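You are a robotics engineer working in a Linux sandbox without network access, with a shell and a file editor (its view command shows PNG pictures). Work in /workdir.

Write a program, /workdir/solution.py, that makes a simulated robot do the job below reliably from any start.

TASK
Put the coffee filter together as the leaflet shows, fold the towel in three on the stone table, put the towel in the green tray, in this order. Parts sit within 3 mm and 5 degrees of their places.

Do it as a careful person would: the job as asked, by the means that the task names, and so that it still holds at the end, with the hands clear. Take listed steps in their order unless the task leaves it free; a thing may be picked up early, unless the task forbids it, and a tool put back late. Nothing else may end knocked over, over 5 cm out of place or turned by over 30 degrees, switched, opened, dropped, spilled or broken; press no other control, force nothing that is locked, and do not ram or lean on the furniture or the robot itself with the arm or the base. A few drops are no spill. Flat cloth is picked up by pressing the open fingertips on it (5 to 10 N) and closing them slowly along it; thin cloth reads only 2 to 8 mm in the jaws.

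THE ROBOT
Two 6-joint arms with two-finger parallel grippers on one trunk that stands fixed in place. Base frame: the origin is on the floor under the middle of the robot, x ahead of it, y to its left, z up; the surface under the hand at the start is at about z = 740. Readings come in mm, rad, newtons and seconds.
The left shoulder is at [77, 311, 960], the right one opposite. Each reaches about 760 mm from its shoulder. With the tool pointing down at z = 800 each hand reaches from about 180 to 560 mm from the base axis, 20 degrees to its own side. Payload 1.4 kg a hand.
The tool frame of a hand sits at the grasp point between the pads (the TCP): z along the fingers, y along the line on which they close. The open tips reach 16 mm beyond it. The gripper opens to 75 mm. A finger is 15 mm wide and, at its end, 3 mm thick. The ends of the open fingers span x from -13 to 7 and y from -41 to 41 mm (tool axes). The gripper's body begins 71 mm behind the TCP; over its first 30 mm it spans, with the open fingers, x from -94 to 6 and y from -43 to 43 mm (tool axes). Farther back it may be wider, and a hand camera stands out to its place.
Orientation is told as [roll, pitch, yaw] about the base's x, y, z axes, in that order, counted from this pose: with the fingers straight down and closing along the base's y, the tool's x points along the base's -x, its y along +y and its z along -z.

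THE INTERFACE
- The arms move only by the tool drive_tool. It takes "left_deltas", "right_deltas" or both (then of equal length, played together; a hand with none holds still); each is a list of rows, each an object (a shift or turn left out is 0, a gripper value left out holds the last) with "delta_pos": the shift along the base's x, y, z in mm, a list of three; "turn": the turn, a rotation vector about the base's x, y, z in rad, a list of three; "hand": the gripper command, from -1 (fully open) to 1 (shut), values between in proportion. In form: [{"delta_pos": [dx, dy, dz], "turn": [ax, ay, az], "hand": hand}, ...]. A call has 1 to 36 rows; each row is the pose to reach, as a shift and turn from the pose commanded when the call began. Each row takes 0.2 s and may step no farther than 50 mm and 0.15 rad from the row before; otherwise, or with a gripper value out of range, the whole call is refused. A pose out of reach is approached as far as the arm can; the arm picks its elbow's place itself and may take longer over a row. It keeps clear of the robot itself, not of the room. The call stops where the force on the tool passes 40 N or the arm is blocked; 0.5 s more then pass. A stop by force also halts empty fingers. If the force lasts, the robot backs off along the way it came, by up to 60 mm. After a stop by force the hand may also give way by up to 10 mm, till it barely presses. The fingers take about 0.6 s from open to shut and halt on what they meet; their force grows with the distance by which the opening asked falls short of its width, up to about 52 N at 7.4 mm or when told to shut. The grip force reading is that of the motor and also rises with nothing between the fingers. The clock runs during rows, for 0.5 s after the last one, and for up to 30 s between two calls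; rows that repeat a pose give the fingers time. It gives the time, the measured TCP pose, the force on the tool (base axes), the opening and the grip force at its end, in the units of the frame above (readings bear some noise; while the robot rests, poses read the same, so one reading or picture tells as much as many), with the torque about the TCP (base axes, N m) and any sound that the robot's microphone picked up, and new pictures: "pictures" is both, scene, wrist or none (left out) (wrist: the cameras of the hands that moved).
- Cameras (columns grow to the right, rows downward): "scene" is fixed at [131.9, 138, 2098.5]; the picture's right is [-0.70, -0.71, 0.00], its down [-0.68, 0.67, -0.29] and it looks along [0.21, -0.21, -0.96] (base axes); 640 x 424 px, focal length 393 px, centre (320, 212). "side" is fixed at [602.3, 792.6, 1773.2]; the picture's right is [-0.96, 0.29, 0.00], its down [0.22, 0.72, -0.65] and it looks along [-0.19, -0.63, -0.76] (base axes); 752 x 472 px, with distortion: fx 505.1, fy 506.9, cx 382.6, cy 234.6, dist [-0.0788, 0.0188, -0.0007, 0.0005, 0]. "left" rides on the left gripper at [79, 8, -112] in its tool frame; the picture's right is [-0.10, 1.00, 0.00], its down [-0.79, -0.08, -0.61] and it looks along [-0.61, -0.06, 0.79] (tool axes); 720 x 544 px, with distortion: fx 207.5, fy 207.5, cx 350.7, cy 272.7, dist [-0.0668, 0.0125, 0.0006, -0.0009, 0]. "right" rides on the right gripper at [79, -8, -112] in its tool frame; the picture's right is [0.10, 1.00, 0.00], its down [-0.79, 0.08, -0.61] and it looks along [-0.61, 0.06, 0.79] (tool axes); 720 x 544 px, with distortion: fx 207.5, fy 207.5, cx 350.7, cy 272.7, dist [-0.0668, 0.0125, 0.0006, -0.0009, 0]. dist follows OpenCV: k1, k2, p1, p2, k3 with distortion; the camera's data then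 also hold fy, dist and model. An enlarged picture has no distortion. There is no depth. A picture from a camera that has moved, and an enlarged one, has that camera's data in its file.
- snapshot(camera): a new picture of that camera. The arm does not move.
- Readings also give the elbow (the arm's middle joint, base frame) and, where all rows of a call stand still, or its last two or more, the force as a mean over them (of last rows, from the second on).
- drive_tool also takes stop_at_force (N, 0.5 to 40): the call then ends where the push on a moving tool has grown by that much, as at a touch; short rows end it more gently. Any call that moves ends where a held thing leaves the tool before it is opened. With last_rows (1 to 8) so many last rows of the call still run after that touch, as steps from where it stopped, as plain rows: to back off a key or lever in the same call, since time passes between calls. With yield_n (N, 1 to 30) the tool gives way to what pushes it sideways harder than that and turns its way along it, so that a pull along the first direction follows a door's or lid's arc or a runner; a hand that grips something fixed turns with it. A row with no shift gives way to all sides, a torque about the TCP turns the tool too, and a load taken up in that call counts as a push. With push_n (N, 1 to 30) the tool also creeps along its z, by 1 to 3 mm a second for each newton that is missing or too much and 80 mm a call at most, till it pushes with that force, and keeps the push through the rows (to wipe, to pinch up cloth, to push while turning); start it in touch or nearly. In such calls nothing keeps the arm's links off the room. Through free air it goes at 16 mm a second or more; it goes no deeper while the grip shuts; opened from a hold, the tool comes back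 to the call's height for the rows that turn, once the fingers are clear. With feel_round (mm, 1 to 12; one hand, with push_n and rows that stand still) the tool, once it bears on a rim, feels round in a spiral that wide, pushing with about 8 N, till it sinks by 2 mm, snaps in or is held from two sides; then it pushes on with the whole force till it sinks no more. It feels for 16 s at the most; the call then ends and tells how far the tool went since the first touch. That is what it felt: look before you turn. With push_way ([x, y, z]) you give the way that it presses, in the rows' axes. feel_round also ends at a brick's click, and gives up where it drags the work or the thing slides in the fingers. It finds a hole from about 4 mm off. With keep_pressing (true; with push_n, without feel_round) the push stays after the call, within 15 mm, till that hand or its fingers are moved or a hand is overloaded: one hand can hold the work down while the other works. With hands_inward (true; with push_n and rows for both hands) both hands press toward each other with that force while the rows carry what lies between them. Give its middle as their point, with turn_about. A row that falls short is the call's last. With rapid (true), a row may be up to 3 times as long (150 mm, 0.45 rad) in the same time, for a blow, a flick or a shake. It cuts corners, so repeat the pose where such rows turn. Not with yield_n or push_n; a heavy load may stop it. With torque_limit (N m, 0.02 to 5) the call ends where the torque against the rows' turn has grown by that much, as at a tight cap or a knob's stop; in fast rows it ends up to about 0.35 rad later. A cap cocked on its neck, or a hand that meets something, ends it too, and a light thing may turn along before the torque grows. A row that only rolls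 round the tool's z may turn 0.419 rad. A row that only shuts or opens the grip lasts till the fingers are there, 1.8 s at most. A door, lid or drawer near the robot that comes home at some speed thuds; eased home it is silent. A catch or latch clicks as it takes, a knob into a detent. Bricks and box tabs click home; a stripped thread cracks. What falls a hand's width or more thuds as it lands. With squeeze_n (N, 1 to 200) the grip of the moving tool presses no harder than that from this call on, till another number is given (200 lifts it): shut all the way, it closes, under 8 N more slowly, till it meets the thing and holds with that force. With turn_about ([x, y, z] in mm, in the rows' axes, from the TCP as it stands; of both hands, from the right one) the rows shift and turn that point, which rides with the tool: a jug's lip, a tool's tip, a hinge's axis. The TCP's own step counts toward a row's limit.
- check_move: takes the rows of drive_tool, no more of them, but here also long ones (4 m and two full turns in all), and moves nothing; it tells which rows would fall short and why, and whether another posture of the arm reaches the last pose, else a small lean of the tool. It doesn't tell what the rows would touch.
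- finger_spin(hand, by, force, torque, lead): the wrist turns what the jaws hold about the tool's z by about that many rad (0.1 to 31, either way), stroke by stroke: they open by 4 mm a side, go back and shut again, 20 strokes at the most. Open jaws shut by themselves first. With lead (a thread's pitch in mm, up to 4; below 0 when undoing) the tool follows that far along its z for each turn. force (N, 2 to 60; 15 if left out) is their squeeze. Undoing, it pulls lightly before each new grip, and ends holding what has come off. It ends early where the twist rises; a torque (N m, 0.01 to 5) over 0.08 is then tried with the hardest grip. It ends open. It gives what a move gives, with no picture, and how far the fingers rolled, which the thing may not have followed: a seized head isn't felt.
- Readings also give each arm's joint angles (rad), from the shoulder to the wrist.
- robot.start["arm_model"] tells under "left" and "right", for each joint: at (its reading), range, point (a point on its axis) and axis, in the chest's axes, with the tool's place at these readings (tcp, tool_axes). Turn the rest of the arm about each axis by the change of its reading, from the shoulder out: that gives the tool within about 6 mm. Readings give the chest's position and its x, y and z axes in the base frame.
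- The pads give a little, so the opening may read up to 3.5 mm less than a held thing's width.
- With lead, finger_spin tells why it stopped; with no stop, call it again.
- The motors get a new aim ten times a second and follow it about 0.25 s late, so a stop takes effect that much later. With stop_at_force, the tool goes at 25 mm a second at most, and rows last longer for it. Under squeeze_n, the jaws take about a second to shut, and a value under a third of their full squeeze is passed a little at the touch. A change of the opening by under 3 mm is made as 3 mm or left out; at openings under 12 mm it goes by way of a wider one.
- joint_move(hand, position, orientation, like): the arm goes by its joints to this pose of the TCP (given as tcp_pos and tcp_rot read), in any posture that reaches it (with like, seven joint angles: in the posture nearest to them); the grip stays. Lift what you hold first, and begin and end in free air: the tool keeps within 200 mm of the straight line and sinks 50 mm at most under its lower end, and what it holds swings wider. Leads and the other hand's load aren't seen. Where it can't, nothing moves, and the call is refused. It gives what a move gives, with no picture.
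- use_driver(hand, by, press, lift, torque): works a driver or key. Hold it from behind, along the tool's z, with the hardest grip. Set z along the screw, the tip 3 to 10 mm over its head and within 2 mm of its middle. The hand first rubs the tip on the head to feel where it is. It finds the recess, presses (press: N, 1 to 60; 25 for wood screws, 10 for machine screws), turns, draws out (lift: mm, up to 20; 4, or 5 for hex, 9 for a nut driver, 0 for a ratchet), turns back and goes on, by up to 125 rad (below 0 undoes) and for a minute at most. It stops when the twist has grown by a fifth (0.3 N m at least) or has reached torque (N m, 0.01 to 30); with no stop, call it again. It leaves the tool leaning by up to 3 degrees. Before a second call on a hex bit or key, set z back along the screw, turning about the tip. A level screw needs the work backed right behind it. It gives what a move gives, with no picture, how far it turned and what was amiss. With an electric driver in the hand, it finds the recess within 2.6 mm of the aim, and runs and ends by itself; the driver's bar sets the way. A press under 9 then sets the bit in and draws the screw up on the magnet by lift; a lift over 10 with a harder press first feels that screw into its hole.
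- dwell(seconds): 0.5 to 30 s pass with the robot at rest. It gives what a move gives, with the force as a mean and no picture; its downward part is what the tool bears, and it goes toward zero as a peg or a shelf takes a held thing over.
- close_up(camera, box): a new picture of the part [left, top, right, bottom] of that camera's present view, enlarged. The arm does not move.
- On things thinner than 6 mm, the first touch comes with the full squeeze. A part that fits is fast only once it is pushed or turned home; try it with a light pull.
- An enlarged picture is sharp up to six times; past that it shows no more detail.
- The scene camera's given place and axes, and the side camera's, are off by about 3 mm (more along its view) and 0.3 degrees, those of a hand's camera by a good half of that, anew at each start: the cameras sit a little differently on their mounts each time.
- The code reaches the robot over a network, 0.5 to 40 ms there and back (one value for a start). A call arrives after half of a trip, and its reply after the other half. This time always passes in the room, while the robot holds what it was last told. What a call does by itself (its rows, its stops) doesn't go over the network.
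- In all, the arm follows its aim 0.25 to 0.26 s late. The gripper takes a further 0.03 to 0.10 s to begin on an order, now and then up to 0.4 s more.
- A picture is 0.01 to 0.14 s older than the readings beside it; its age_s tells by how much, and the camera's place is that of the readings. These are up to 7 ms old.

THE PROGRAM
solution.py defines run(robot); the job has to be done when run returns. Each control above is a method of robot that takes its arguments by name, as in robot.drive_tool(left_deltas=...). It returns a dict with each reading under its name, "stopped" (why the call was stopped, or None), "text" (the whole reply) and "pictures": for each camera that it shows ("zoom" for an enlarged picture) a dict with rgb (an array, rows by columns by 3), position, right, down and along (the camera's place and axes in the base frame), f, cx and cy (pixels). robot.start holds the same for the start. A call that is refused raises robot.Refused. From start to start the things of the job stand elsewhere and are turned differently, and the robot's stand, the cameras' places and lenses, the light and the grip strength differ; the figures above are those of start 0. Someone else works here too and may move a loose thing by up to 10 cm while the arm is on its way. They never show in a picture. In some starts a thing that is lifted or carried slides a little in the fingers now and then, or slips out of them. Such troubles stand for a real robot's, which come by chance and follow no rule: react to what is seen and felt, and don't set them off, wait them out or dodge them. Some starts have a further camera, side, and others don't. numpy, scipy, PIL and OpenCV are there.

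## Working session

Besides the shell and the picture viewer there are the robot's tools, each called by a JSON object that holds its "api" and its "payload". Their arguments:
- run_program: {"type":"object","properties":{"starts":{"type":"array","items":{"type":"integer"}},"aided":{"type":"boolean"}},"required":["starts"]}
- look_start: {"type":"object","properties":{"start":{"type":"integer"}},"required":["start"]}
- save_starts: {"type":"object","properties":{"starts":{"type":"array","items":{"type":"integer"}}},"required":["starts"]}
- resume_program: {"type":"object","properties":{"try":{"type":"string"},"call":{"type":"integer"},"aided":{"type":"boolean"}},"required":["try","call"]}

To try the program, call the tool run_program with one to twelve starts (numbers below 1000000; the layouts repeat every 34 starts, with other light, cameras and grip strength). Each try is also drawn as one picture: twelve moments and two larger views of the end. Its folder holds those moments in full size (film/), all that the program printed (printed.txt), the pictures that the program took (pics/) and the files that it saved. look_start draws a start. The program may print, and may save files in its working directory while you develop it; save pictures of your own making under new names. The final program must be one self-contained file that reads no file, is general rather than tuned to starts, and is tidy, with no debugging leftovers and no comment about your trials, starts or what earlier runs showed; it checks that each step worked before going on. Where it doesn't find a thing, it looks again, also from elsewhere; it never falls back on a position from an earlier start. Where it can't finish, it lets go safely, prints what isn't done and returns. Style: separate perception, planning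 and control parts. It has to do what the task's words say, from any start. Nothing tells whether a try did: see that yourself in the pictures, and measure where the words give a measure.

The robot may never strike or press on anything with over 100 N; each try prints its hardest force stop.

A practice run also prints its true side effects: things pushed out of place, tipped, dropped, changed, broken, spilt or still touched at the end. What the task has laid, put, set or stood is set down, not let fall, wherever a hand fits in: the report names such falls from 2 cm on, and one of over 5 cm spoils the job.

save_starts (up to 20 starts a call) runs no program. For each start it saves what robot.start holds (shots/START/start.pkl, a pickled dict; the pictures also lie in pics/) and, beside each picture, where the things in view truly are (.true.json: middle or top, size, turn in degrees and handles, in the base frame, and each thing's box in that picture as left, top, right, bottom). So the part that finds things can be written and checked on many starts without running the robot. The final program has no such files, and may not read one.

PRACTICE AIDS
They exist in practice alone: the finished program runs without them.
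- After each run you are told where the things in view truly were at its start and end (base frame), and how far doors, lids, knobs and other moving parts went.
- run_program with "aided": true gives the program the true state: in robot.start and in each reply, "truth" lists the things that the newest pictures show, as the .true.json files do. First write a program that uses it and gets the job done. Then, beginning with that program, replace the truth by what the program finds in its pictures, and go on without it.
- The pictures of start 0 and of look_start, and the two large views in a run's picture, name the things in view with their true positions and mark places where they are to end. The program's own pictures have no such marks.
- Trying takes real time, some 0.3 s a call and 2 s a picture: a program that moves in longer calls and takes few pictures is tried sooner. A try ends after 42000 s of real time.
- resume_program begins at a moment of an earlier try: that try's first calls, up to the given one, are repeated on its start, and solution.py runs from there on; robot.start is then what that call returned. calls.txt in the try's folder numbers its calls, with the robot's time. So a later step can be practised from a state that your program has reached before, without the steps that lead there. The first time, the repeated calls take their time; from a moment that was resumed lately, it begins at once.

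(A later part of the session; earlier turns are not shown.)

```bash
cd /workdir; ls; ls src dev | head -150; wc -l src/*.py; cat dev/mk.sh; cat dev/topple.py; cat dev/e31.py; cat dev/e30.py; cat dev/e20.py
```

```text
__pycache__
dev
notes
pics
runs
shots
solution.py
src
src_032
src_039
src_044
src_045
src_046
start0
dev:
S.py
cal0.py
cal1.py
cal10.pkl
cal2.py
cal23.pkl
cal27.pkl
cal3.py
calv.py
calw.py
calx.py
cl0.py
cl1.py
common.py
e1.py
e10.py
e11.py
e12.py
e13.py
e14.py
e15.py
e16.py
e17.py
e18.py
e19.py
e2.py
e20.py
e21.py
e22.py
e23.py
e3.py
e30.py
e31.py
e4.py
e5.py
e6.py
e7.py
e8.py
e9.py
ed.py
fl.py
harness.py
lg.sh
lib0.py
lib1.py
lib1b.py
m.png
m2.png
mk.sh
mont.py
off.py
pick.py
res.sh
t1.py
t10.py
t11.py
t12.py
t13.py
t14.py
t15.py
t16.py
t17.py
t18.py
t19.py
t2.py
t20.py
t21.py
t22.py
t23.py
t24.py
t25.py
t26.py
t27.py
t28.py
t29.py
t3.py
t30.py
t31.py
t32.py
t33.py
t34.py
t35.py
t36.py
t37.py
t38.py
t39.py
t4.py
t40.py
t41.py
t42.py
t43.py
t44.py
t45.py
t46.py
t47.py
t48.py
t49.py
t5.py
t50.py
t51.py
t52.py
t53.py
t54.py
t55.py
t56.py
t57.py
t6.py
t7.py
t8.py
t9.py
topple.py
tops.sh
tw.py
undefined.py
v1.py
v2.py
var_28.txt
var_29.txt
var_33.txt
var_34.txt
var_41.txt
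vis.py
z_wrap.py

src:
a_head.py
b_geometry.py
d_room.py
dd_parts.py
e_towel.py
f_plan.py
fa_plan_filter.py
fb_plan_towel.py
fc_plan_tray.py
g_control.py
h_job.py
k_cloth.py
l_filter_job.py
m_towel_job.py
n_run.py
    23 src/a_head.py
   282 src/b_geometry.py
   162 src/d_room.py
   155 src/dd_parts.py
   263 src/e_towel.py
   145 src/f_plan.py
   173 src/fa_plan_filter.py
   290 src/fb_plan_towel.py
    59 src/fc_plan_tray.py
   286 src/g_control.py
   120 src/h_job.py
   121 src/k_cloth.py
   424 src/l_filter_job.py
   284 src/m_towel_job.py
    22 src/n_run.py
  2809 total
#!/bin/bash
# usage: mk.sh [dev files...] -> solution.py = src/*.py + dev files
cd /workdir/dev; if [ $# -gt 0 ]; then cat $(LC_ALL=C ls ../src/*.py) "$@" z_wrap.py; else cat $(LC_ALL=C ls ../src/*.py); fi > /workdir/solution.py; python3 -m py_compile /workdir/solution.py
def topple(J,kind,rng,drop=14):
    P=J.planner; part=J.loose[kind]; others=J.others(kind); axes,worth=P.holds(part,others,35)
    ok=np.argwhere(np.isfinite(worth)); ok=ok[np.argsort(ok[:,0]-.01*worth[tuple(ok.T)])]; cands=[]
    spots=[P.standing(kind,xy) for xy in P.board.point(*np.mgrid[-125:126:25,-130:61:30].reshape(2,-1)*[[1],[-np.sign(P.board.local(J.bench.room.tray.middle)[1])]]) if all(norm(xy-o.post()[:2])>75 for o in others) and xy[0]>270]
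    for k in rng.permutation(len(spots))[:25]:
        a2,w2=P.holds(Part(CHAMBER,at(spots[k].centre,BOARD_Z+80)),others,35)
        for i2,j2 in np.argwhere(np.isfinite(w2)):
            for i,j in (ok[0],ok[-1]):
                if 12<=abs(i2-i)<=16 and (kind in TUBES or abs(i2-i)>=14): cands.append((rng.random(),axes[i,j],a2[i2,j2],spots[k]))
    if not cands: print('NOTE no topple',kind.name); return None
    _,take,give,spot=max(cands,key=by_worth); held=J.pick(part,take)
    if held is None: print('NOTE no pick'); return None
    J.travel(at(spot.centre,BOARD_Z+60)-give@PAD,give,60); ax=J.placed(held).axis
    J.release(kind); J.rig.robot.dwell(seconds=2.0); J.rig.robot.snapshot(camera=J.side); t=J.rig.robot.truth[TN[kind.name]]
    print('NOTE toppled',kind.name,'axis',ax,t); c=np.array(t['centre'])+toff(J.bench); J.loose[kind]=Part(CHAMBER,at(c,BOARD_Z+60)); return c,ax
def run(robot):
    spy=Spy(robot); B=Bench(Rig(spy)); B.calibrate(); J=FilterJob(B); FD['J']=J; J.survey(); s=start_no(); rng=np.random.default_rng(s); out={}
    for kind in ((CHAMBER,LID),(CHAMBER,PLUNGER),(CUP,LID),(CHAMBER,PLUNGER),(CHAMBER,LID),(CUP,PLUNGER))[s%6]:
        try: r=topple(J,kind,rng)
        except Failure as e: print('NOTE fail',e); J.put_down(); r=None
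        if r: out[kind.name]=r
        if r:
            o=J.loose.pop(kind); J.loose[kind]=Part(Kind('x',35,60,60,56,40,0),o.centre)
    for name,(c,ax) in out.items():
        c=np.array(spy.truth[TN[name]]['centre'])+toff(B); views=[]
        for _ in J.viewpoints(c,5): views.append(J.look(c,80).view)
        B.park(); sc=B.rig.close_up('scene',around(at(J.planner.board.middle,BOARD_Z),250))
        pickle.dump((name,ax,dict(spy.truth),toff(B),views,sc,B.table_colours,J.side,B.slabs),open('fallen_%s.pkl'%name,'wb'))
    print('DONE',spy.t)
def run(robot):
    spy=Spy(robot); B=Bench(Rig(spy)); B.calibrate(); J=FilterJob(B); FD['J']=J
    try: J.run()
    except Failure as e: print('FILTERFAIL',e)
    note(J,'END'); B.park(); print('DONE t%d'%spy.t)
_FI,_TI,_job=FilterJob.__init__,TowelJob.__init__,run
def dev_fi(self,B): checkpoint(B,B.rig,'cal'); _FI(self,B); FD['J']=self
def dev_ti(self,B):
    note(FD['J'],'END'); B.park(); checkpoint(B,B.rig,'filter'); DEV['limit']=B.rig.robot.t+LIMIT; DEV['t0']=B.rig.robot.t; DEV['J']=self; _TI(self,B)
FilterJob.__init__,TowelJob.__init__=dev_fi,dev_ti
_fpd=FilterJob.put_down
def dev_fpd(self):
    if sys.exc_info()[1]: print('FILTERFAIL',sys.exc_info()[1])
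    _fpd(self)
FilterJob.put_down=dev_fpd
LIMIT=1400
def run(robot):
    spy=Spy(robot); _job(spy); print('DONE t%d towel %d'%(spy.t,spy.t-DEV.get('t0',0)))
```

```bash
cd /workdir; cat src/l_filter_job.py
```

```text
# ======================================================================== the job: the filter

def best_worth(row):
    return max(map(by_worth, row.values()), default=-np.inf)


class FilterJob:
    """Stack the chamber on the cup, lower the plunger into it and put the lid on."""

    ORDER = (CUP, CHAMBER, PLUNGER, LID)
    TOPS = (None, CUP, CHAMBER, CHAMBER, LID)
    COCKED = 0.11

    def __init__(self, bench):
        self.bench, self.rig = bench, bench.rig
        self.planner = FilterPlanner(bench.room, self.rig.arms)
        self.arm = self.planner.arm
        self.side = self.arm.side
        self.loose, self.cup, self.built, self.sited, self.carried = {}, None, 0, False, None

    def run(self):
        troubles = 0
        for _ in range(20):
            try:
                if not self.loose:
                    self.survey()
                if self.built < 4 and not self.advance():
                    self.loose = {}
            except Failure:
                self.put_down()
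                self.loose, troubles = {}, troubles + 1
                if troubles > 2:
                    raise
            if self.built == 4:
                self.bench.posts = [self.top().post()]
                return
        raise Failure(f"the {self.ORDER[self.built].name} does not go into its place")

    def confirm(self):
        """See that the stack still stands whole, and put its lid back if that has come off."""
        top = self.top()
        if not any(self.in_place(LID, self.look_at(top, 9.0)) for _ in self.viewpoints(top.centre, 3)):
            self.loose, self.built = {}, 3
            self.run()

    def advance(self):
        """Bring the next part to its place, or nearer to it; tells whether all is still known."""
        planner = self.planner
        part = next((part for part in self.loose.values() if part.lies), self.loose.get(self.ORDER[self.built]))
        if part is None:
            return False
        if part.lies:
            return self.stand_up(part)
        others = self.others(part.kind)
        if part.kind is CUP:
            fit_to_build = planner.can_build(part, others)
            limit = np.inf if not fit_to_build else -1 if self.sited else planner.drawback(part) - 25
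            move = self.relocation(part, lambda spot: planner.drawback(spot) < limit and planner.can_build(spot, others))
            if move or not fit_to_build:
                self.sited = self.relocate(part, move)
                return self.sited
            self.book(part)
            return True
        goal = seated(part.kind, self.cup)
        attitudes = self.grasp(part, goal)
        if attitudes is None:
            return self.relocate(part, self.relocation(part, lambda spot: len(planner.grasps(spot, goal, others)) > 8))
        return self.add(part, *attitudes)

    # ---- what stands where

    def top(self):
        return seated(self.TOPS[self.built], self.cup)

    def others(self, kind):
        return [part for part in self.loose.values() if part.kind is not kind] + ([self.top()] if self.built else [])

    def safe_z(self):
        return max([part.post()[3] for part in self.others(None)] + [BOARD_Z + CHAMBER.height + 8]) + 22

    def restack(self, top):
        """Take the place of the whole stack from that of its top part."""
        self.cup = Part(CUP, top.point(CUP.level - top.kind.seat), top.axis)

    def book(self, top):
        self.loose.pop(self.ORDER[self.built], None)
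        self.built += 1
        self.restack(top)

    def look(self, middle, radius):
        return Sight(self.rig.close_up(self.side, around(middle, radius)), self.bench.table_colours[self.side])

    def look_at(self, part, reach):
        return self.look(part.centre, part.kind.radius + reach + 12).track(part, reach, 4.0, 0.1)

    def viewpoints(self, point, count):
        """Take the hand to one place after another from which it sees a point."""
        for route in itertools.islice(self.planner.look_routes(point, self.safe_z() + 25, self.others(None)), count):
            if self.rig.play(route.paths({self.side: FULL_OPENING})):
                yield

    def sightings(self):
        """Rays to round steel faces: from the scene camera, from the hand at several places, and farther afield."""
        board, table, colours = self.planner.board, self.bench.table, self.bench.table_colours
        self.bench.park()
        scene = Sight(self.rig.close_up("scene", around(at(board.middle, BOARD_Z), 250)), colours["scene"])
        yield scene.view.position, scene.discs(board.middle, 280, table)
        for along in (-110, 0, 110):
            for _ in self.viewpoints(at(board.point(along, 0), BOARD_Z + 70), 1):
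                sight = Sight(self.rig.picture(self.side), colours[self.side])
                yield sight.view.position, sight.discs(board.middle, 280, table)
        self.bench.park()
        scene = Sight(self.rig.picture("scene"), colours["scene"])
        yield scene.view.position, scene.discs(table.middle, 560, table)

    def identify(self, eye, ray, roles):
        """For each role (a kind and the height of its foot), the worth and the fit of the round face on a ray."""
        guesses = [Part(kind, eye + ray * (BOARD_Z - 2 + foot + kind.level - eye[2]) / ray[2]) for kind, foot in roles]
        middle = np.mean([guess.centre for guess in guesses], axis=0)
        rows = []
        for _ in self.viewpoints(middle, 3):
            sight = self.look(middle, 80)
            fits = [sight.track(guess, 11.0, 8.0, 0.25) for guess in guesses]
            rows.append({role: (self.planner.likeness(part, role[1]), part) for role, part in zip(roles, fits)})
            if best_worth(rows[-1]) > 0.6 or len(rows) > 1 and max(part.seen for part in fits) < 0.15:
                break
        return max(rows, key=best_worth, default={})

    def identify_fallen(self, eye, ray, roles):
        """The same for a tube that lies on its side."""
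        middle = eye + ray * (BOARD_Z + 35 - eye[2]) / ray[2]
        sights, ground = [self.look(middle, 80) for _ in self.viewpoints(middle, 5)], self.planner.ground(middle)
        tubes = {kind: lying_tube(kind, sights, middle, ground) for kind in TUBES if len(sights) > 2}
        return {(kind, foot): (tubes[kind].seen - 0.32, tubes[kind]) if kind in tubes and not foot else (-1.0, None)
                for kind, foot in roles}

    def roles(self, built):
        """What is to be seen when so many parts are in place: the loose ones and the top of the stack."""
        top = [(self.TOPS[built], self.TOPS[built].seat)] if built else []
        return [(kind, 0.0) for kind in self.ORDER[built:]] + top

    def survey(self):
        """Find the loose parts and the stack, on which the next part may have come to lie, or which may be down."""
        states = [self.built, self.built + 1, 0] if self.built > 1 else [0, 2] if self.built else [0]
        roles, rows = list(dict.fromkeys(role for built in states for role in self.roles(built))), []
        for eye, rays in self.sightings():
            for identify in (self.identify, self.identify_fallen):
                for ray in rays:
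                    if not any(max(row.values(), key=by_worth)[1].shines_on(eye, ray) for row in rows):
                        rows += [row for row in [identify(eye, ray, roles)] if best_worth(row) > 0.3]
                        if self.adopt(states[0], rows):
                            return
                if any(self.adopt(built, rows) for built in states[1:]):
                    return
        raise Failure("a part of the filter is not to be found")

    def adopt(self, built, rows):
        """Take it that so many parts are in place, if the faces found bear that out."""
        roles = self.roles(built)
        choices = [[row[role] for row, role in zip(order, roles)] for order in itertools.permutations(rows, len(roles))]
        best = max(choices, key=lambda choice: sum(map(by_worth, choice)), default=None)
        if best is None or min(map(by_worth, best)) < 0.2:
            return False
        parts = [part for _, part in best]
        cocked = built and parts[-1].kind is CHAMBER and parts[-1].tilt > self.COCKED
        if cocked or built > self.built and not self.in_place(self.ORDER[built - 1], parts[-1]):
            if self.ORDER[built - 1] is PLUNGER and not cocked:
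                return False
            self.built = 1 if cocked else self.built
            self.loose, self.cup = {part.kind: part for part in parts}, self.planner.standing(CUP, parts[-1].point(0))
            return True
        self.loose, self.built = {part.kind: part for part in parts[:4 - built]}, built
        if built:
            self.restack(parts[-1])
        return True

    def in_place(self, kind, top):
        """Whether the part just added sits right, judged by a fit to the top of the stack."""
        ground = max(self.planner.ground(top.centre), self.cup.point(0)[2])
        slant = min(top.tilt, max(norm(top.axis - self.cup.axis), top.tilt - 0.05))
        if top.seen < 0.5 or slant > 0.06 or top.point(-top.kind.seat)[2] > ground + 5:
            return False
        if kind is CHAMBER:
            return True
        if kind is LID:
            places = itertools.chain([None], self.viewpoints(top.centre, 2))
            return any(self.look(top.centre, 45).knob_contrast(top) > 0.15 for _ in places)
        plunger = Part(PLUNGER, top.point(PLUNGER.seat + PLUNGER.level - CHAMBER.seat), top.axis)
        return any(self.look(top.centre, 45).shows_knob(plunger) for _ in self.viewpoints(top.centre, 2))

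    # ---- handling

    def pad(self):
        position, axes = self.arm.pose
        return position + axes @ PAD

    def placed(self, held):
        position, axes = self.arm.pose
        return held.moved(axes, position)

    def gripped(self, part):
        position, axes = self.arm.pose
        return part.moved(axes.T, -axes.T @ position)

    def holding(self, kind):
        return abs(self.arm.opening - kind.grip_width + 1.5) < 4

    def travel(self, position, axes, hanging, opening=None):
        """Go over all parts to a pose, with something that hangs this far below the TCP."""
        z = self.safe_z() + hanging
        start, first_axes = self.arm.aim
        poses = [(at(start, max(z, start[2])), first_axes), (at(position, max(z, position[2])), axes, opening),
                 (position, axes)]
        return self.rig.play({self.side: through(self.arm.aim, poses)})

    def grip(self, part, approach):
        """Come in from this offset, shut the fingers on a part and lift it; gives it in the tool's frame."""
        rig, side, grip = self.rig, self.side, part.point(part.kind.grip_level)
        rig.nudge(side, PAD, grip + approach, 1.5)
        rig.shift(side, grip - self.pad(), stop_at_force=12.0)
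        rig.nudge(side, PAD, grip, 1.2, 3)
        held, self.carried = self.gripped(part), part.kind
        rig.stand({side: [0.0]}, squeeze_n=20.0)
        rig.stand({side: [0.0] * 2}, squeeze_n=45.0)
        rig.shift(side, 20 * unit(approach))
        return held

    def pick(self, part, axes):
        """Take a part and lift it; gives it in the tool's frame, or None."""
        kind, rig, side = part.kind, self.rig, self.side
        self.travel(part.point(kind.height + 22) - axes @ PAD, axes, 20, jaw_width(kind))
        found = self.look_at(part, 9.0)
        if found.seen < 0.5:
            rig.shift(side, (self.safe_z() + 25 - self.pad()[2]) * UP)
            fits = (self.look_at(part, 9.0) for _ in self.viewpoints(part.centre, 2))
            found = next((other for other in fits if other.seen >= 0.5), None)
            if found is None:
                return None
            self.travel(found.point(kind.height + 22) - axes @ PAD, axes, 20, jaw_width(kind))
        held = self.in_hand(self.grip(found, (kind.height + 22 - kind.grip_level) * found.axis), 5.0)
        if held is None or not is_firm(held):
            self.put_down()
            return None
        return held

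    def in_hand(self, held, reach, sight=None):
        """The held part anew in the tool's frame, or None if the hand has lost it."""
        if not self.holding(held.kind):
            return None
        sight, bore = sight or self.look(self.placed(held).centre, 50), held.kind in TUBES
        found = sight.track(self.placed(held), reach, reach, reach / 30, bore=bore)
        if found.seen < 0.5:
            fits = [sight.track(self.placed(guess), 5.0, 5.0, 0.15, bore=bore) for guess in slips(held)]
            found = max([found] + [part for part in fits if part.seen > 0.5], key=lambda part: part.seen)
        return self.gripped(found) if found.seen > 0.35 else held

    def release(self, kind):
        """Open the fingers and draw them up, clear of all parts."""
        self.rig.stand({self.side: [20.0 if kind is PLUNGER else jaw_width(kind)] * 2})
        self.carried = None
        self.rig.shift(self.side, max(self.safe_z() + 12 - self.pad()[2], kind.height - kind.grip_level + 25) * UP)

    def put_down(self):
        """Lower what the hand still holds till it stands on something, and let go."""
        if self.carried:
            if self.holding(self.carried):
                self.rig.shift(self.side, (TABLE_Z + self.carried.grip_level - self.pad()[2]) * UP, stop_at_force=10.0)
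            self.release(self.carried)

    def set_down(self, held, axes, goal):
        """Stand the held part on a free spot; tells whether it stands there."""
        if norm(goal.centre - self.placed(held).centre) > 70:
            self.travel(goal.point(32) - axes @ held.point(0), axes, held.kind.grip_level + 12)
            held = self.in_hand(held, 4.0) or held
        if self.holding(held.kind):
            axes = turn_onto(axes @ held.axis, UP) @ axes
            self.rig.move(self.side, goal.point(14) - axes @ held.point(0), axes, step=15.0)
            self.rig.nudge(self.side, held.point(0), goal.point(10), 2.0)
            self.rig.shift(self.side, -13 * UP, stop_at_force=10.0)
        self.release(held.kind)
        self.loose[held.kind] = self.look_at(goal, 8.0)
        return self.loose[held.kind].seen > 0.5

    def grasp(self, part, goal):
        """The best attitudes for taking a part to its goal that the robot itself finds free, or None."""
        for take, give in self.planner.grasps(part, goal, self.others(part.kind))[:30]:
            grip = part.point(part.kind.grip_level - 3) - take @ PAD
            if self.rig.is_clear({self.side: [(at(grip, SAFE_Z), take, None), (grip, take, None)]}):
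                return take, give
        return None

    def relocation(self, part, suits):
        """The first spot that suits a part, with the attitudes that take it there, or None."""
        spots = filter(suits, self.planner.spots(part, self.others(part.kind)))
        for spot in itertools.islice(spots, 0, 40, 4):
            attitudes = self.grasp(part, spot)
            if attitudes:
                return spot, *attitudes
        return None

    def relocate(self, part, move):
        """Take a part to a spot or, if there is no such move, a neighbour out of its way; tells whether that went well."""
        neighbours = sorted((other for other in self.loose.values() if other is not part and not other.lies),
                            key=lambda other: norm(other.centre - part.centre))
        place = part.post()[:2]
        while move is None:
            if not neighbours or norm(neighbours[0].centre[:2] - place) > 130:
                raise Failure("the hand has no room to take a part of the filter")
            part = neighbours.pop(0)
            move = self.relocation(part, lambda spot: norm(spot.centre[:2] - place) > 135)
        spot, take, give = move
        held = self.pick(part, take)
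        return held is not None and self.set_down(held, give, spot)

    def stand_up(self, tube):
        """Set a fallen tube on its foot, or lay it where that can be done. It then has to be found anew."""
        kind, z = tube.kind, self.safe_z() + 50
        grip = tube.point(kind.grip_level)
        for take, give, goal in self.planner.rightings(tube, self.others(kind))[:30]:
            poses = [(at(point, level) - axes @ PAD, axes) for point, level, axes in (
                (grip, z, take), (grip, grip[2], take), (grip, z, take), (goal, z, give), (goal, goal[2], give))]
            if self.rig.is_clear({self.side: through(self.arm.aim, poses, 80.0)}):
                break
        else:
            return self.relocate(tube, None)
        self.travel(grip + 45 * UP - take @ PAD, take, 50, FULL_OPENING)
        self.grip(tube, 45 * UP)
        if self.holding(kind):
            self.travel(goal + 20 * UP - give @ PAD, give, 50)
            self.rig.nudge(self.side, PAD, goal + 14 * UP, 2.0)
            self.rig.shift(self.side, -22 * UP, stop_at_force=10.0)
        self.release(kind)
        return False

    def hover(self, held, axes, under, offset):
        """Bring the held part's foot to this offset from the stack's rim, and fit both anew.

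        None stands for a part that is lost from the hand or from sight.
        """
        far = offset[2] > 15
        leeway = (9.0, 2.0, 0.01, 1.4) if far else (2.5, 0.7, 0.01, 1.1) if offset[2] > 0 else (3.0, 2.0, 0.03, 2.2)
        self.rig.move(self.side, under.centre + offset - axes @ held.point(0), axes, step=15.0)
        for _ in range(3):
            self.rig.nudge(self.side, held.point(0), under.centre + offset, 2.5 if far else 0.9)
            if not self.holding(held.kind):
                return None, under
            rise = max(offset[2] + held.kind.level, 0) / 2
            sight = self.look(under.centre + rise * UP, 44 + rise / 2)
            if far or held.kind is CHAMBER:
                held = self.in_hand(held, 4.0, sight)
            under = sight.track(under, *leeway)
            if under.seen < 0.4 or far and under.tilt > self.COCKED or not is_firm(held):
                return held, None
            if far or norm((self.placed(held).point(0) - under.centre - offset)[:2]) < 1.0:
                break
        return held, under

    def slip_on(self, held, axes, under):
        """Lean the chamber or the lid, dip its low edge into the rim, sweep that to the wall and lower it."""
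        out, up = unit(at(-axes[:2, 0], 0)), under.axis
        held, under = self.hover(held, rotation(0.09 * np.cross(UP, out)) @ axes, under, 6 * up - 4.5 * out)
        if held is not None and under is not None:
            for depth, ahead, tries in ((0.3, -4.5, 2), (1.0, 2.5, 4), (5.5, 2.5, 2)):
                self.rig.nudge(self.side, held.point(0), under.centre - depth * up + ahead * out, 1.3, tries)
            held = self.in_hand(held, 3.0)
        return held, under

    def lower_into(self, held, axes, under):
        """Lower the plunger down the middle of the chamber till it is just over the floor."""
        held, under = self.hover(held, axes, under, 5 * under.axis)
        if held is not None and under is not None:
            floor = (PLUNGER.seat - CHAMBER.seat - CHAMBER.height) * under.axis
            self.rig.nudge(self.side, held.point(0), under.centre - 7 * under.axis, 1.5, 2)
            for depth in (0.5, 0.85, 0.85):
                way = under.centre + depth * floor - self.placed(held).point(0)
                if way[2] < -3:
                    self.rig.shift(self.side, way, stop_at_force=12.0)
            if (self.placed(held).point(0) - under.centre - floor)[2] < 15:
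                held, found = self.hover(held, self.arm.aim[1], under, floor + 4 * under.axis)
                under = found or under
        return held, under

    def add(self, part, take, give):
        """Take a loose part and seat it on the stack; tells whether all is still known."""
        kind, held, under = part.kind, self.pick(part, take), self.top()
        if held is None:
            return False
        del self.loose[kind]
        self.travel(under.centre + 28 * UP - give @ held.point(0), give, kind.grip_level + 12)
        for attempt in range(5):
            held, under = self.hover(held, turn_onto(give @ held.axis, under.axis) @ give, under, 28 * UP)
            if held is None or under is None:
                break
            self.restack(under)
            if self.built == 1 and attempt and not self.planner.stands_firm(self.cup):
                break
            insert = self.lower_into if kind is PLUNGER else self.slip_on
            held, under = insert(held, turn_onto(give @ held.axis, under.axis) @ give, under)
            if held is None or under is None:
                break
            self.restack(under)
            error = self.placed(held).point(0) - seated(kind, self.cup).point(0)
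            ahead = error[:2] @ unit(-give[:2, 0])
            if error[2] < 8 if kind is PLUNGER else error[2] < 4.5 + attempt / 2 and ahead > -1:
                return self.leave(kind)
            self.rig.shift(self.side, (under.centre[2] + 20 - self.placed(held).point(0)[2]) * UP)
        spots = self.planner.spots(part, self.others(kind))
        if self.holding(kind) and spots:
            self.rig.shift(self.side, 25 * UP)
            self.set_down(held, take, spots[0])
        self.put_down()
        return False

    def leave(self, kind):
        """Let go of a part on the stack and see how it sits; one that sits badly counts as loose again."""
        self.release(kind)
        top = self.look_at(seated(self.TOPS[self.built + 1], self.cup), 9.0)
        if self.in_place(kind, top):
            self.book(top)
            return True
        self.loose[kind] = top
        return top.seen > 0.5 and kind is not PLUNGER
```

```bash
cd /workdir; cat src/fa_plan_filter.py; cat dev/fl.py; cat dev/z_wrap.py; cat dev/lg.sh
```

```text
# ======================================================================== planning: the filter

PAD = np.array([-2.0, 0.0, 9.0])
CLEARANCE = 35.0
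PLATFORM_X, PLATFORM_Z = 175.0, 858.0


def jaw_width(kind):
    return min(kind.grip_width + 22, FULL_OPENING)


def slips(held):
    """Where a part, given in the tool's frame, may be after it has slid or swung between the pads."""
    slides = np.arange(0, held.kind.height - held.kind.grip_level + 4, 7)
    for slide, swing in itertools.product(slides, (0, -0.25, 0.25, -0.5, 0.5)):
        turn = rotation([0, swing, 0])
        yield held.moved(turn, PAD - turn @ (PAD + slide * held.axis))


def is_firm(held):
    """Whether a part, given in the tool's frame, still lies deep enough between the pads."""
    kind = held.kind
    return (PAD - held.point(kind.grip_level)) @ held.axis < min(kind.height - kind.grip_level + 0.5, 9)


def post_gap(points, posts):
    """The distance of points from the posts and from the robot's platform."""
    x, y, z = np.moveaxis(points, -1, 0)
    gaps = [outside(np.hypot(x - px, y - py) - radius, z - top) for px, py, radius, top in posts]
    return np.min(gaps + [outside(x - PLATFORM_X, z - PLATFORM_Z)], axis=0)


def hand_gap(position, axes, opening, posts):
    """The least gap round a hand with its jaws at this opening."""
    half = opening / 2
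    balls = np.array([(-3, half + 1, 9, 8), (-5, half + 2, -10, 11), (-10, half + 2, -38, 17), (-22, half + 2, -22, 12),
                      (-45, half + 2, -48, 16), (-20, 25, -88, 24), (-72, 25, -88, 24), (-42, 0, -125, 62),
                      (*CAMERA, 28)])
    balls = np.r_[balls, balls * [1, -1, 1, 1]]
    middles = position[..., None, :] + np.swapaxes(axes @ balls[:, :3].T, -1, -2)
    return np.min(post_gap(middles, posts) - balls[:, 3], axis=-1)


def in_sight(position, axes, point, posts):
    """Whether the camera of a hand in this pose has a free view of a point."""
    eye = position + axes @ CAMERA
    ray = point + (eye - point)[..., None, :] * np.linspace(0.1, 0.9, 17)[:, None]
    return post_gap(ray, [post for post in posts if norm(point[:2] - post[:2]) > 20]).min(axis=-1) > 3


class FilterPlanner:
    """Chooses the cup's site, and how the hand is turned to take and to set each part."""

    TILTS = np.arange(-0.6, 1.11, 0.1)[:, None]
    TURNS = np.linspace(-1.8, 1.8, 19)

    def __init__(self, room, arms):
        self.room, self.arms, self.board = room, arms, room.board
        self.arm = min(arms.values(), key=lambda arm: norm(arm.kinematics.base - room.board.middle))

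    def freedom(self, kind, grips, axes, others):
        """For each attitude, the room round a hand with its pads at these points; -inf where it has none."""
        worth, posts = [], [other.post() for other in others]
        for grip in grips:
            position = grip - axes @ PAD
            space = np.nan_to_num(self.room.ball_space(self.arm, arm_balls(self.arm, position, axes)))
            room = np.minimum(hand_gap(position, axes, jaw_width(kind), posts), space - 3)
            worth.append(np.where(self.arm.reaches(position, axes) & (room > 0), np.minimum(room, 12), -np.inf))
        return np.min(worth, axis=0)

    def holds(self, part, others, lift):
        """Hand attitudes on a part, by tilt and turn, and the worth of each from its seat up to lift."""
        yaws = self.arm.kinematics.bearing(part.centre) + self.TURNS
        axes = turn_onto(UP, part.axis) @ attitude(0.0, -self.TILTS, yaws)
        grips = [part.point(part.kind.grip_level + level) for level in (0.0, lift)]
        watched = in_sight(grips[1] - axes @ PAD, axes, part.centre, [other.post() for other in others])
        return axes, (self.freedom(part.kind, grips, axes, others) + 6 * watched
                      - 20 * abs(self.TILTS - 0.3) - 2 * abs(self.TURNS))

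    def grasps(self, part, goal, others):
        """Pairs of attitudes in which the hand takes a part and sets it in its goal, the best first."""
        under = [other for other in others if norm((other.centre - goal.centre)[:2]) < 20]
        entry = max([other.point(other.kind.height)[2] - goal.point(0)[2] for other in under] + [0.0])
        take, take_worth = self.holds(part, others, CLEARANCE)
        give, give_worth = self.holds(goal, [other for other in others if other not in under], entry + CLEARANCE)
        worth = take_worth + give_worth.max(axis=1, keepdims=True)
        if under:
            worth[(self.TILTS[:, 0] < 0.15) | (self.TILTS[:, 0] > (0.75 if part.kind is CHAMBER else 0.55))] = -np.inf
        order = zip(*np.unravel_index(np.argsort(-worth, axis=None), worth.shape))
        return [(take[i, j], give[i, give_worth[i].argmax()]) for i, j in order if np.isfinite(worth[i, j])]

    def rightings(self, tube, others):
        """Moves that stand a fallen tube up, the best first, then those that lay it across the arm's reach for that.

        A move gives the attitudes in which the hand takes the tube and sets it down, and where the pads then are.
        """
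        kind, kinematics, moves = tube.kind, self.arm.kinematics, []
        grip, tilts, turns = tube.point(kind.grip_level), np.arange(-1.0, 1.01, 0.1)[:, None], np.linspace(-1.4, 1.4, 5)
        take_turns = wrap(angle_of(tube.axis) + [0, np.pi] - kinematics.bearing(grip))
        takes = attitude(0.0, -tilts, kinematics.bearing(grip) + take_turns)
        take_worth = self.freedom(kind, [grip + rise * UP for rise in (0, 40, 80)], takes, others) - 6 * abs(tilts)
        for spot in [spot for spot in self.spots(tube, others) if self.board.distance(spot.centre) < -32][::8]:
            gives = attitude(0.0, -tilts, kinematics.bearing(spot.centre) + turns)
            grips = [spot.point(level) for level in (kind.radius, kind.grip_level, kind.grip_level + 60)]
            laid, stood = (self.freedom(kind, grips[first:], gives, others) - 6 * abs(tilts)
                           - abs(norm(spot.centre[:2] - kinematics.base) - 350) / 15 for first in (0, 1))
            for i, j in np.argwhere(np.isfinite(take_worth) & (abs(take_turns) < 2.0)):
                lean = np.arccos(np.clip(gives[..., 2, :] @ (tube.axis @ takes[i, j]), -1, 1))
                across = (abs(lean - np.pi / 2) < 0.05) & (abs(turns) > 1.3)
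                worth = np.where(lean < 0.4, stood - 40 * lean, np.where(across, laid - 100, -np.inf))
                worth += take_worth[i, j] - 4 * abs(turns - take_turns[j])
                best = np.unravel_index(worth.argmax(), worth.shape)
                height = kind.grip_level * np.cos(lean[best]) + kind.radius * np.sin(lean[best])
                moves.append((worth[best], takes[i, j], gives[best], spot.point(height)))
        return [move[1:] for move in sorted(moves, key=by_worth, reverse=True) if np.isfinite(move[0])]

    def ground(self, xy):
        return BOARD_Z if self.board.distance(xy) < 0 else TABLE_Z

    def standing(self, kind, xy):
        return Part(kind, at(xy, self.ground(xy) + kind.level))

    def likeness(self, part, foot):
        """How well a fit shows, and how well its height suits a part with its foot so high over the ground."""
        ground = part.point(0) - foot * UP
        on_board = (part.tilt < 0.07 or foot) and self.board.distance(ground) < 3
        error = part.lowest - foot - (BOARD_Z if on_board else TABLE_Z)
        return part.seen - (error / 12) ** 2 - (part.tilt > 0.5)

    def stands_firm(self, cup):
        """Whether the cup stands level and clear of the board's edge, even if it is nudged outward."""
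        outward = heading(self.arm.kinematics.bearing(cup.centre))
        edges = self.board.distance(cup.point(0)[:2] + np.outer([0, 10], outward))
        return cup.tilt < 0.06 and (edges.max() < -14 or edges.min() > 30)

    def can_build(self, cup, others):
        """Whether the hand can set the other parts on the cup where it stands, and see its rim meanwhile."""
        tilts, bearing = abs(self.TILTS[:, 0] - 0.35) < 0.2, self.arm.kinematics.bearing(cup.centre)
        near_rim = cup.centre - at(CUP.radius * heading(bearing), 0)
        return (self.stands_firm(cup) and in_sight(cup.centre + 70 * UP, attitude(0.0, -0.4, bearing), near_rim, [])
                and all(np.isfinite(self.holds(seated(kind, cup), others, CLEARANCE + 25)[1][tilts]).any()
                        for kind in (CHAMBER, LID)))

    def drawback(self, cup):
        """How far a site is from the arm's steadiest reach, and how much it is in the towel's way."""
        xy = cup.point(0)[:2]
        lane_side = np.sign(self.board.local(self.room.tray.middle)[1])
        return max(abs(norm(xy - self.arm.kinematics.base) - 360) - 50, 0) + max(lane_side * self.board.local(xy)[1], 0)

    def spots(self, part, others):
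        """A part as it would stand on the free spots of the board, the nearest or, for the cup, the best first."""
        spots = [self.standing(part.kind, xy) for xy in self.board.point(*np.mgrid[-125:126:8, -40:41:8].reshape(2, -1))
                 if all(norm(xy - other.post()[:2]) > other.post()[2] + part.post()[2] + 15 for other in others)]
        return sorted(spots, key=lambda spot: norm((spot.point(0) - part.point(0))[:2])
                      + (8 * self.drawback(spot) - 2 * min(-self.board.distance(spot.centre), 35) if part.kind is CUP else 0))

    def look_routes(self, point, z, others):
        """Routes to poses from which the hand's camera looks down on a point at a slant, from several sides."""
        bearing, posts = self.arm.kinematics.bearing(point), [other.post() for other in others]
        for turn in (0, 0.8, -0.8, 1.5, -1.5):
            for back in (10, 60, -30, 110):
                way = [stance(point[:2] - back * heading(bearing + turn), z, bearing + turn)]
                route = Route(self.room, self.arms, {self.arm.side: way}, 45.0, 0.25)
                if route.lack <= 0 and in_sight(*(poses[-1] for poses in route.poses[self.arm.side]), point, posts):
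                    yield route
                    break


def seated(kind, cup):
    """A part of this kind in its place on the cup."""
    return Part(kind, cup.point(kind.seat + kind.level), cup.axis)
TN={'cup':'plain filter cup','chamber':'pierced filter chamber','plunger':'filter plunger','lid':'filter lid'}
_track=Sight.track; FD={'ims':{},'J':None}
def track(self,guess,*a,**kw):
    p=_track(self,guess,*a,**kw); J=FD['J']; spy=J.rig.robot; n=spy.n; view=self.view
    if n not in FD['ims']: FD['ims']={n:np.clip(view.rgb*1.4,0,255).astype(np.uint8),'k':0}; FD['rec']=[]
    im=FD['ims'][n]; k=FD['ims']['k']; FD['ims']['k']+=1
    for q,col in ((guess,(255,255,0)),(p,(0,255,0) if p.seen>.3 else (255,0,0))):
        R=turn_onto(UP,q.axis)
        for u in view.project(q.centre+at(heading(np.arange(0,6.28,.2))*q.kind.radius,0)@R.T): cv2.circle(im,(int(u[0]),int(u[1])),2,col,-1)
    cv2.putText(im,'%d #%d %s %.2f t%.1f'%(start_no(),n,p.kind.name,p.seen,np.degrees(p.tilt)),(5,58+28*k),0,.9,(255,255,255),2); cv2.imwrite('p_%03d.jpg'%n,im[...,::-1])
    t=spy.truth.get(TN[p.kind.name]); e=p.point(p.kind.height/2)-t['centre']-toff(J.bench) if t else None
    if p.seen>.25 or a[0]<10: print('TRACK #%d'%n,p.kind.name,'seen %.2f'%p.seen,'moved',p.centre-guess.centre,'tilt %.1f/%s'%(np.degrees(p.tilt),t and t['tilt']),'err',e)
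    FD['rec'].append((guess,a,p))
    if FD.get('save'): pickle.dump((view,J.bench.table_colours[J.side],FD['rec'],dict(spy.truth),toff(J.bench),J.arm.pose),open('p_%03d.pkl'%n,'wb'))
    return p
Sight.track=track
def note(J,tag,x=0,side=False):
    T=J.rig.robot.truth
    if not T: return
    c=np.array(T[TN['cup']]['centre']); 
    if side: side_view(J.rig.robot,c+[0,0,60],70); cv2.imwrite('s_%03d.png'%J.rig.robot.n,J.rig.robot.last['pictures']['zoom']['rgb'][...,::-1])
    else: J.rig.robot.snapshot(camera=J.side)
    c=np.array(T[TN['cup']]['centre'])
    print('NOTE #%d'%J.rig.robot.n,tag,np.round(x,1),{n[:3]:((np.array(T[TN[n]]['centre'])-c).astype(int).tolist(),T[TN[n]]['tilt']) for n in TN if n!='cup' and TN[n] in T and norm((np.array(T[TN[n]]['centre'])-c)[:2])<30},'cup',c,T[TN['cup']]['tilt'])
def logged(cls,name):
    f=getattr(cls,name)
    def g(s,*a,**k):
        r=f(s,*a,**k); print('STEP',name,[getattr(getattr(x,'kind',x),'name','') for x in a[:1]],r if isinstance(r,(bool,np.bool_)) else '','built',s.built,[k.name for k in s.loose]); return r
    setattr(cls,name,g)
for _n in ('survey','add','relocate','leave','in_place','stand_up'): logged(FilterJob,_n)
_knob=Sight.shows_knob
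def shows_knob(self,p):
    r=_knob(self,p); n=FD['J'].rig.robot.n; pickle.dump((self.view,FD['J'].bench.table_colours[FD['J'].side],p),open('k_%03d.pkl'%n,'wb')); print('STEP knob',r); return r
Sight.shows_knob=shows_knob
_kc=Sight.knob_contrast
def knob_contrast(self,p):
    r=_kc(self,p); print('STEP lidknob %.2f'%r); return r
Sight.knob_contrast=knob_contrast
_firm=is_firm
def is_firm(h):
    print('FIRM',h.kind.name,'%.1f'%((PAD-h.point(h.kind.grip_level))@h.axis),'seen %.2f'%h.seen); return _firm(h)
for _n in ('slip_on','lower_into'):
    def _w(f,n=_n):
        def g(J,*a):
            h,u=f(J,*a)
            note(J,n,-99 if h is None or u is None else (J.placed(h).point(0)-u.point(h.kind.seat-u.kind.seat))); return h,u
        return g
    setattr(FilterJob,_n,_w(getattr(FilterJob,_n)))
_lt=lying_tube
def lying_tube(kind,sights,middle,ground):
    p=_lt(kind,sights,middle,ground); J=FD['J']; t=J.rig.robot.truth.get(TN[kind.name]); n=J.rig.robot.n
    print('LYING #%d'%n,kind.name,len(sights),'seen %.2f'%p.seen,'at',p.point(kind.height/2),'axis',p.axis,'err',t and p.point(kind.height/2)-t['centre']-toff(J.bench),t and t['tilt'])
    pickle.dump(([s.view for s in sights],middle,ground,J.bench.table_colours[J.side],dict(J.rig.robot.truth),toff(J.bench)),open('ly_%03d.pkl'%n,'wb')); return p
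_grip,_rel=FilterJob.grip,FilterJob.release
def snap(J,tag):
    side_view(J.rig.robot,J.pad(),110); im=J.rig.robot.last['pictures']['zoom']['rgb']; w=im.shape[1]; im=np.clip(cv2.resize(im[:,w//2-236:w//2+236],(441,441))*1.3,0,255).astype(np.uint8)
    cv2.putText(im,'%d #%d %s'%(start_no(),J.rig.robot.n,tag),(4,432),0,.8,(255,255,255),2); cv2.imwrite('top_%03d.png'%J.rig.robot.n,im[...,::-1])
def dev_grip(J,part,a):
    h=_grip(J,part,a)
    if part.lies: print('RIGHT take',np.round(angles_of(J.arm.aim[1]),2),'op',J.arm.opening); snap(J,'took')
    return h
def dev_rel(J,kind):
    up=sys._getframe(1).f_code.co_name=='stand_up'
    if up: print('RIGHT give',np.round(angles_of(J.arm.aim[1]),2),'op',J.arm.opening,J.rig.stopped); snap(J,'set')
    _rel(J,kind)
    if up: J.rig.robot.snapshot(camera=J.side); print('RIGHT then',J.rig.robot.truth[TN[kind.name]]['tilt'])
FilterJob.grip,FilterJob.release=dev_grip,dev_rel

_run=run
def run(robot):
    import traceback
    try: _run(robot)
    except Exception: print('EXC',traceback.format_exc())
#!/bin/bash
# lg.sh RUN pattern [starts]
cd /workdir; r=$1; p=$2; shift; shift
for d in $(ls -d runs/${r}_start* | sort -V); do s=${d##*start}; if [ $# -gt 0 ] && [[ ! " $* " =~ " $s " ]]; then continue; fi; echo "== $s"; grep -E "$p" $d/log.txt | cut -c1-${W:-130}; grep -A40 "^EXC" $d/log.txt | grep -E '^  File|Failure|Error' | sed 's/.*, in //' | tr '\n' '>' | cut -c1-220; done
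```

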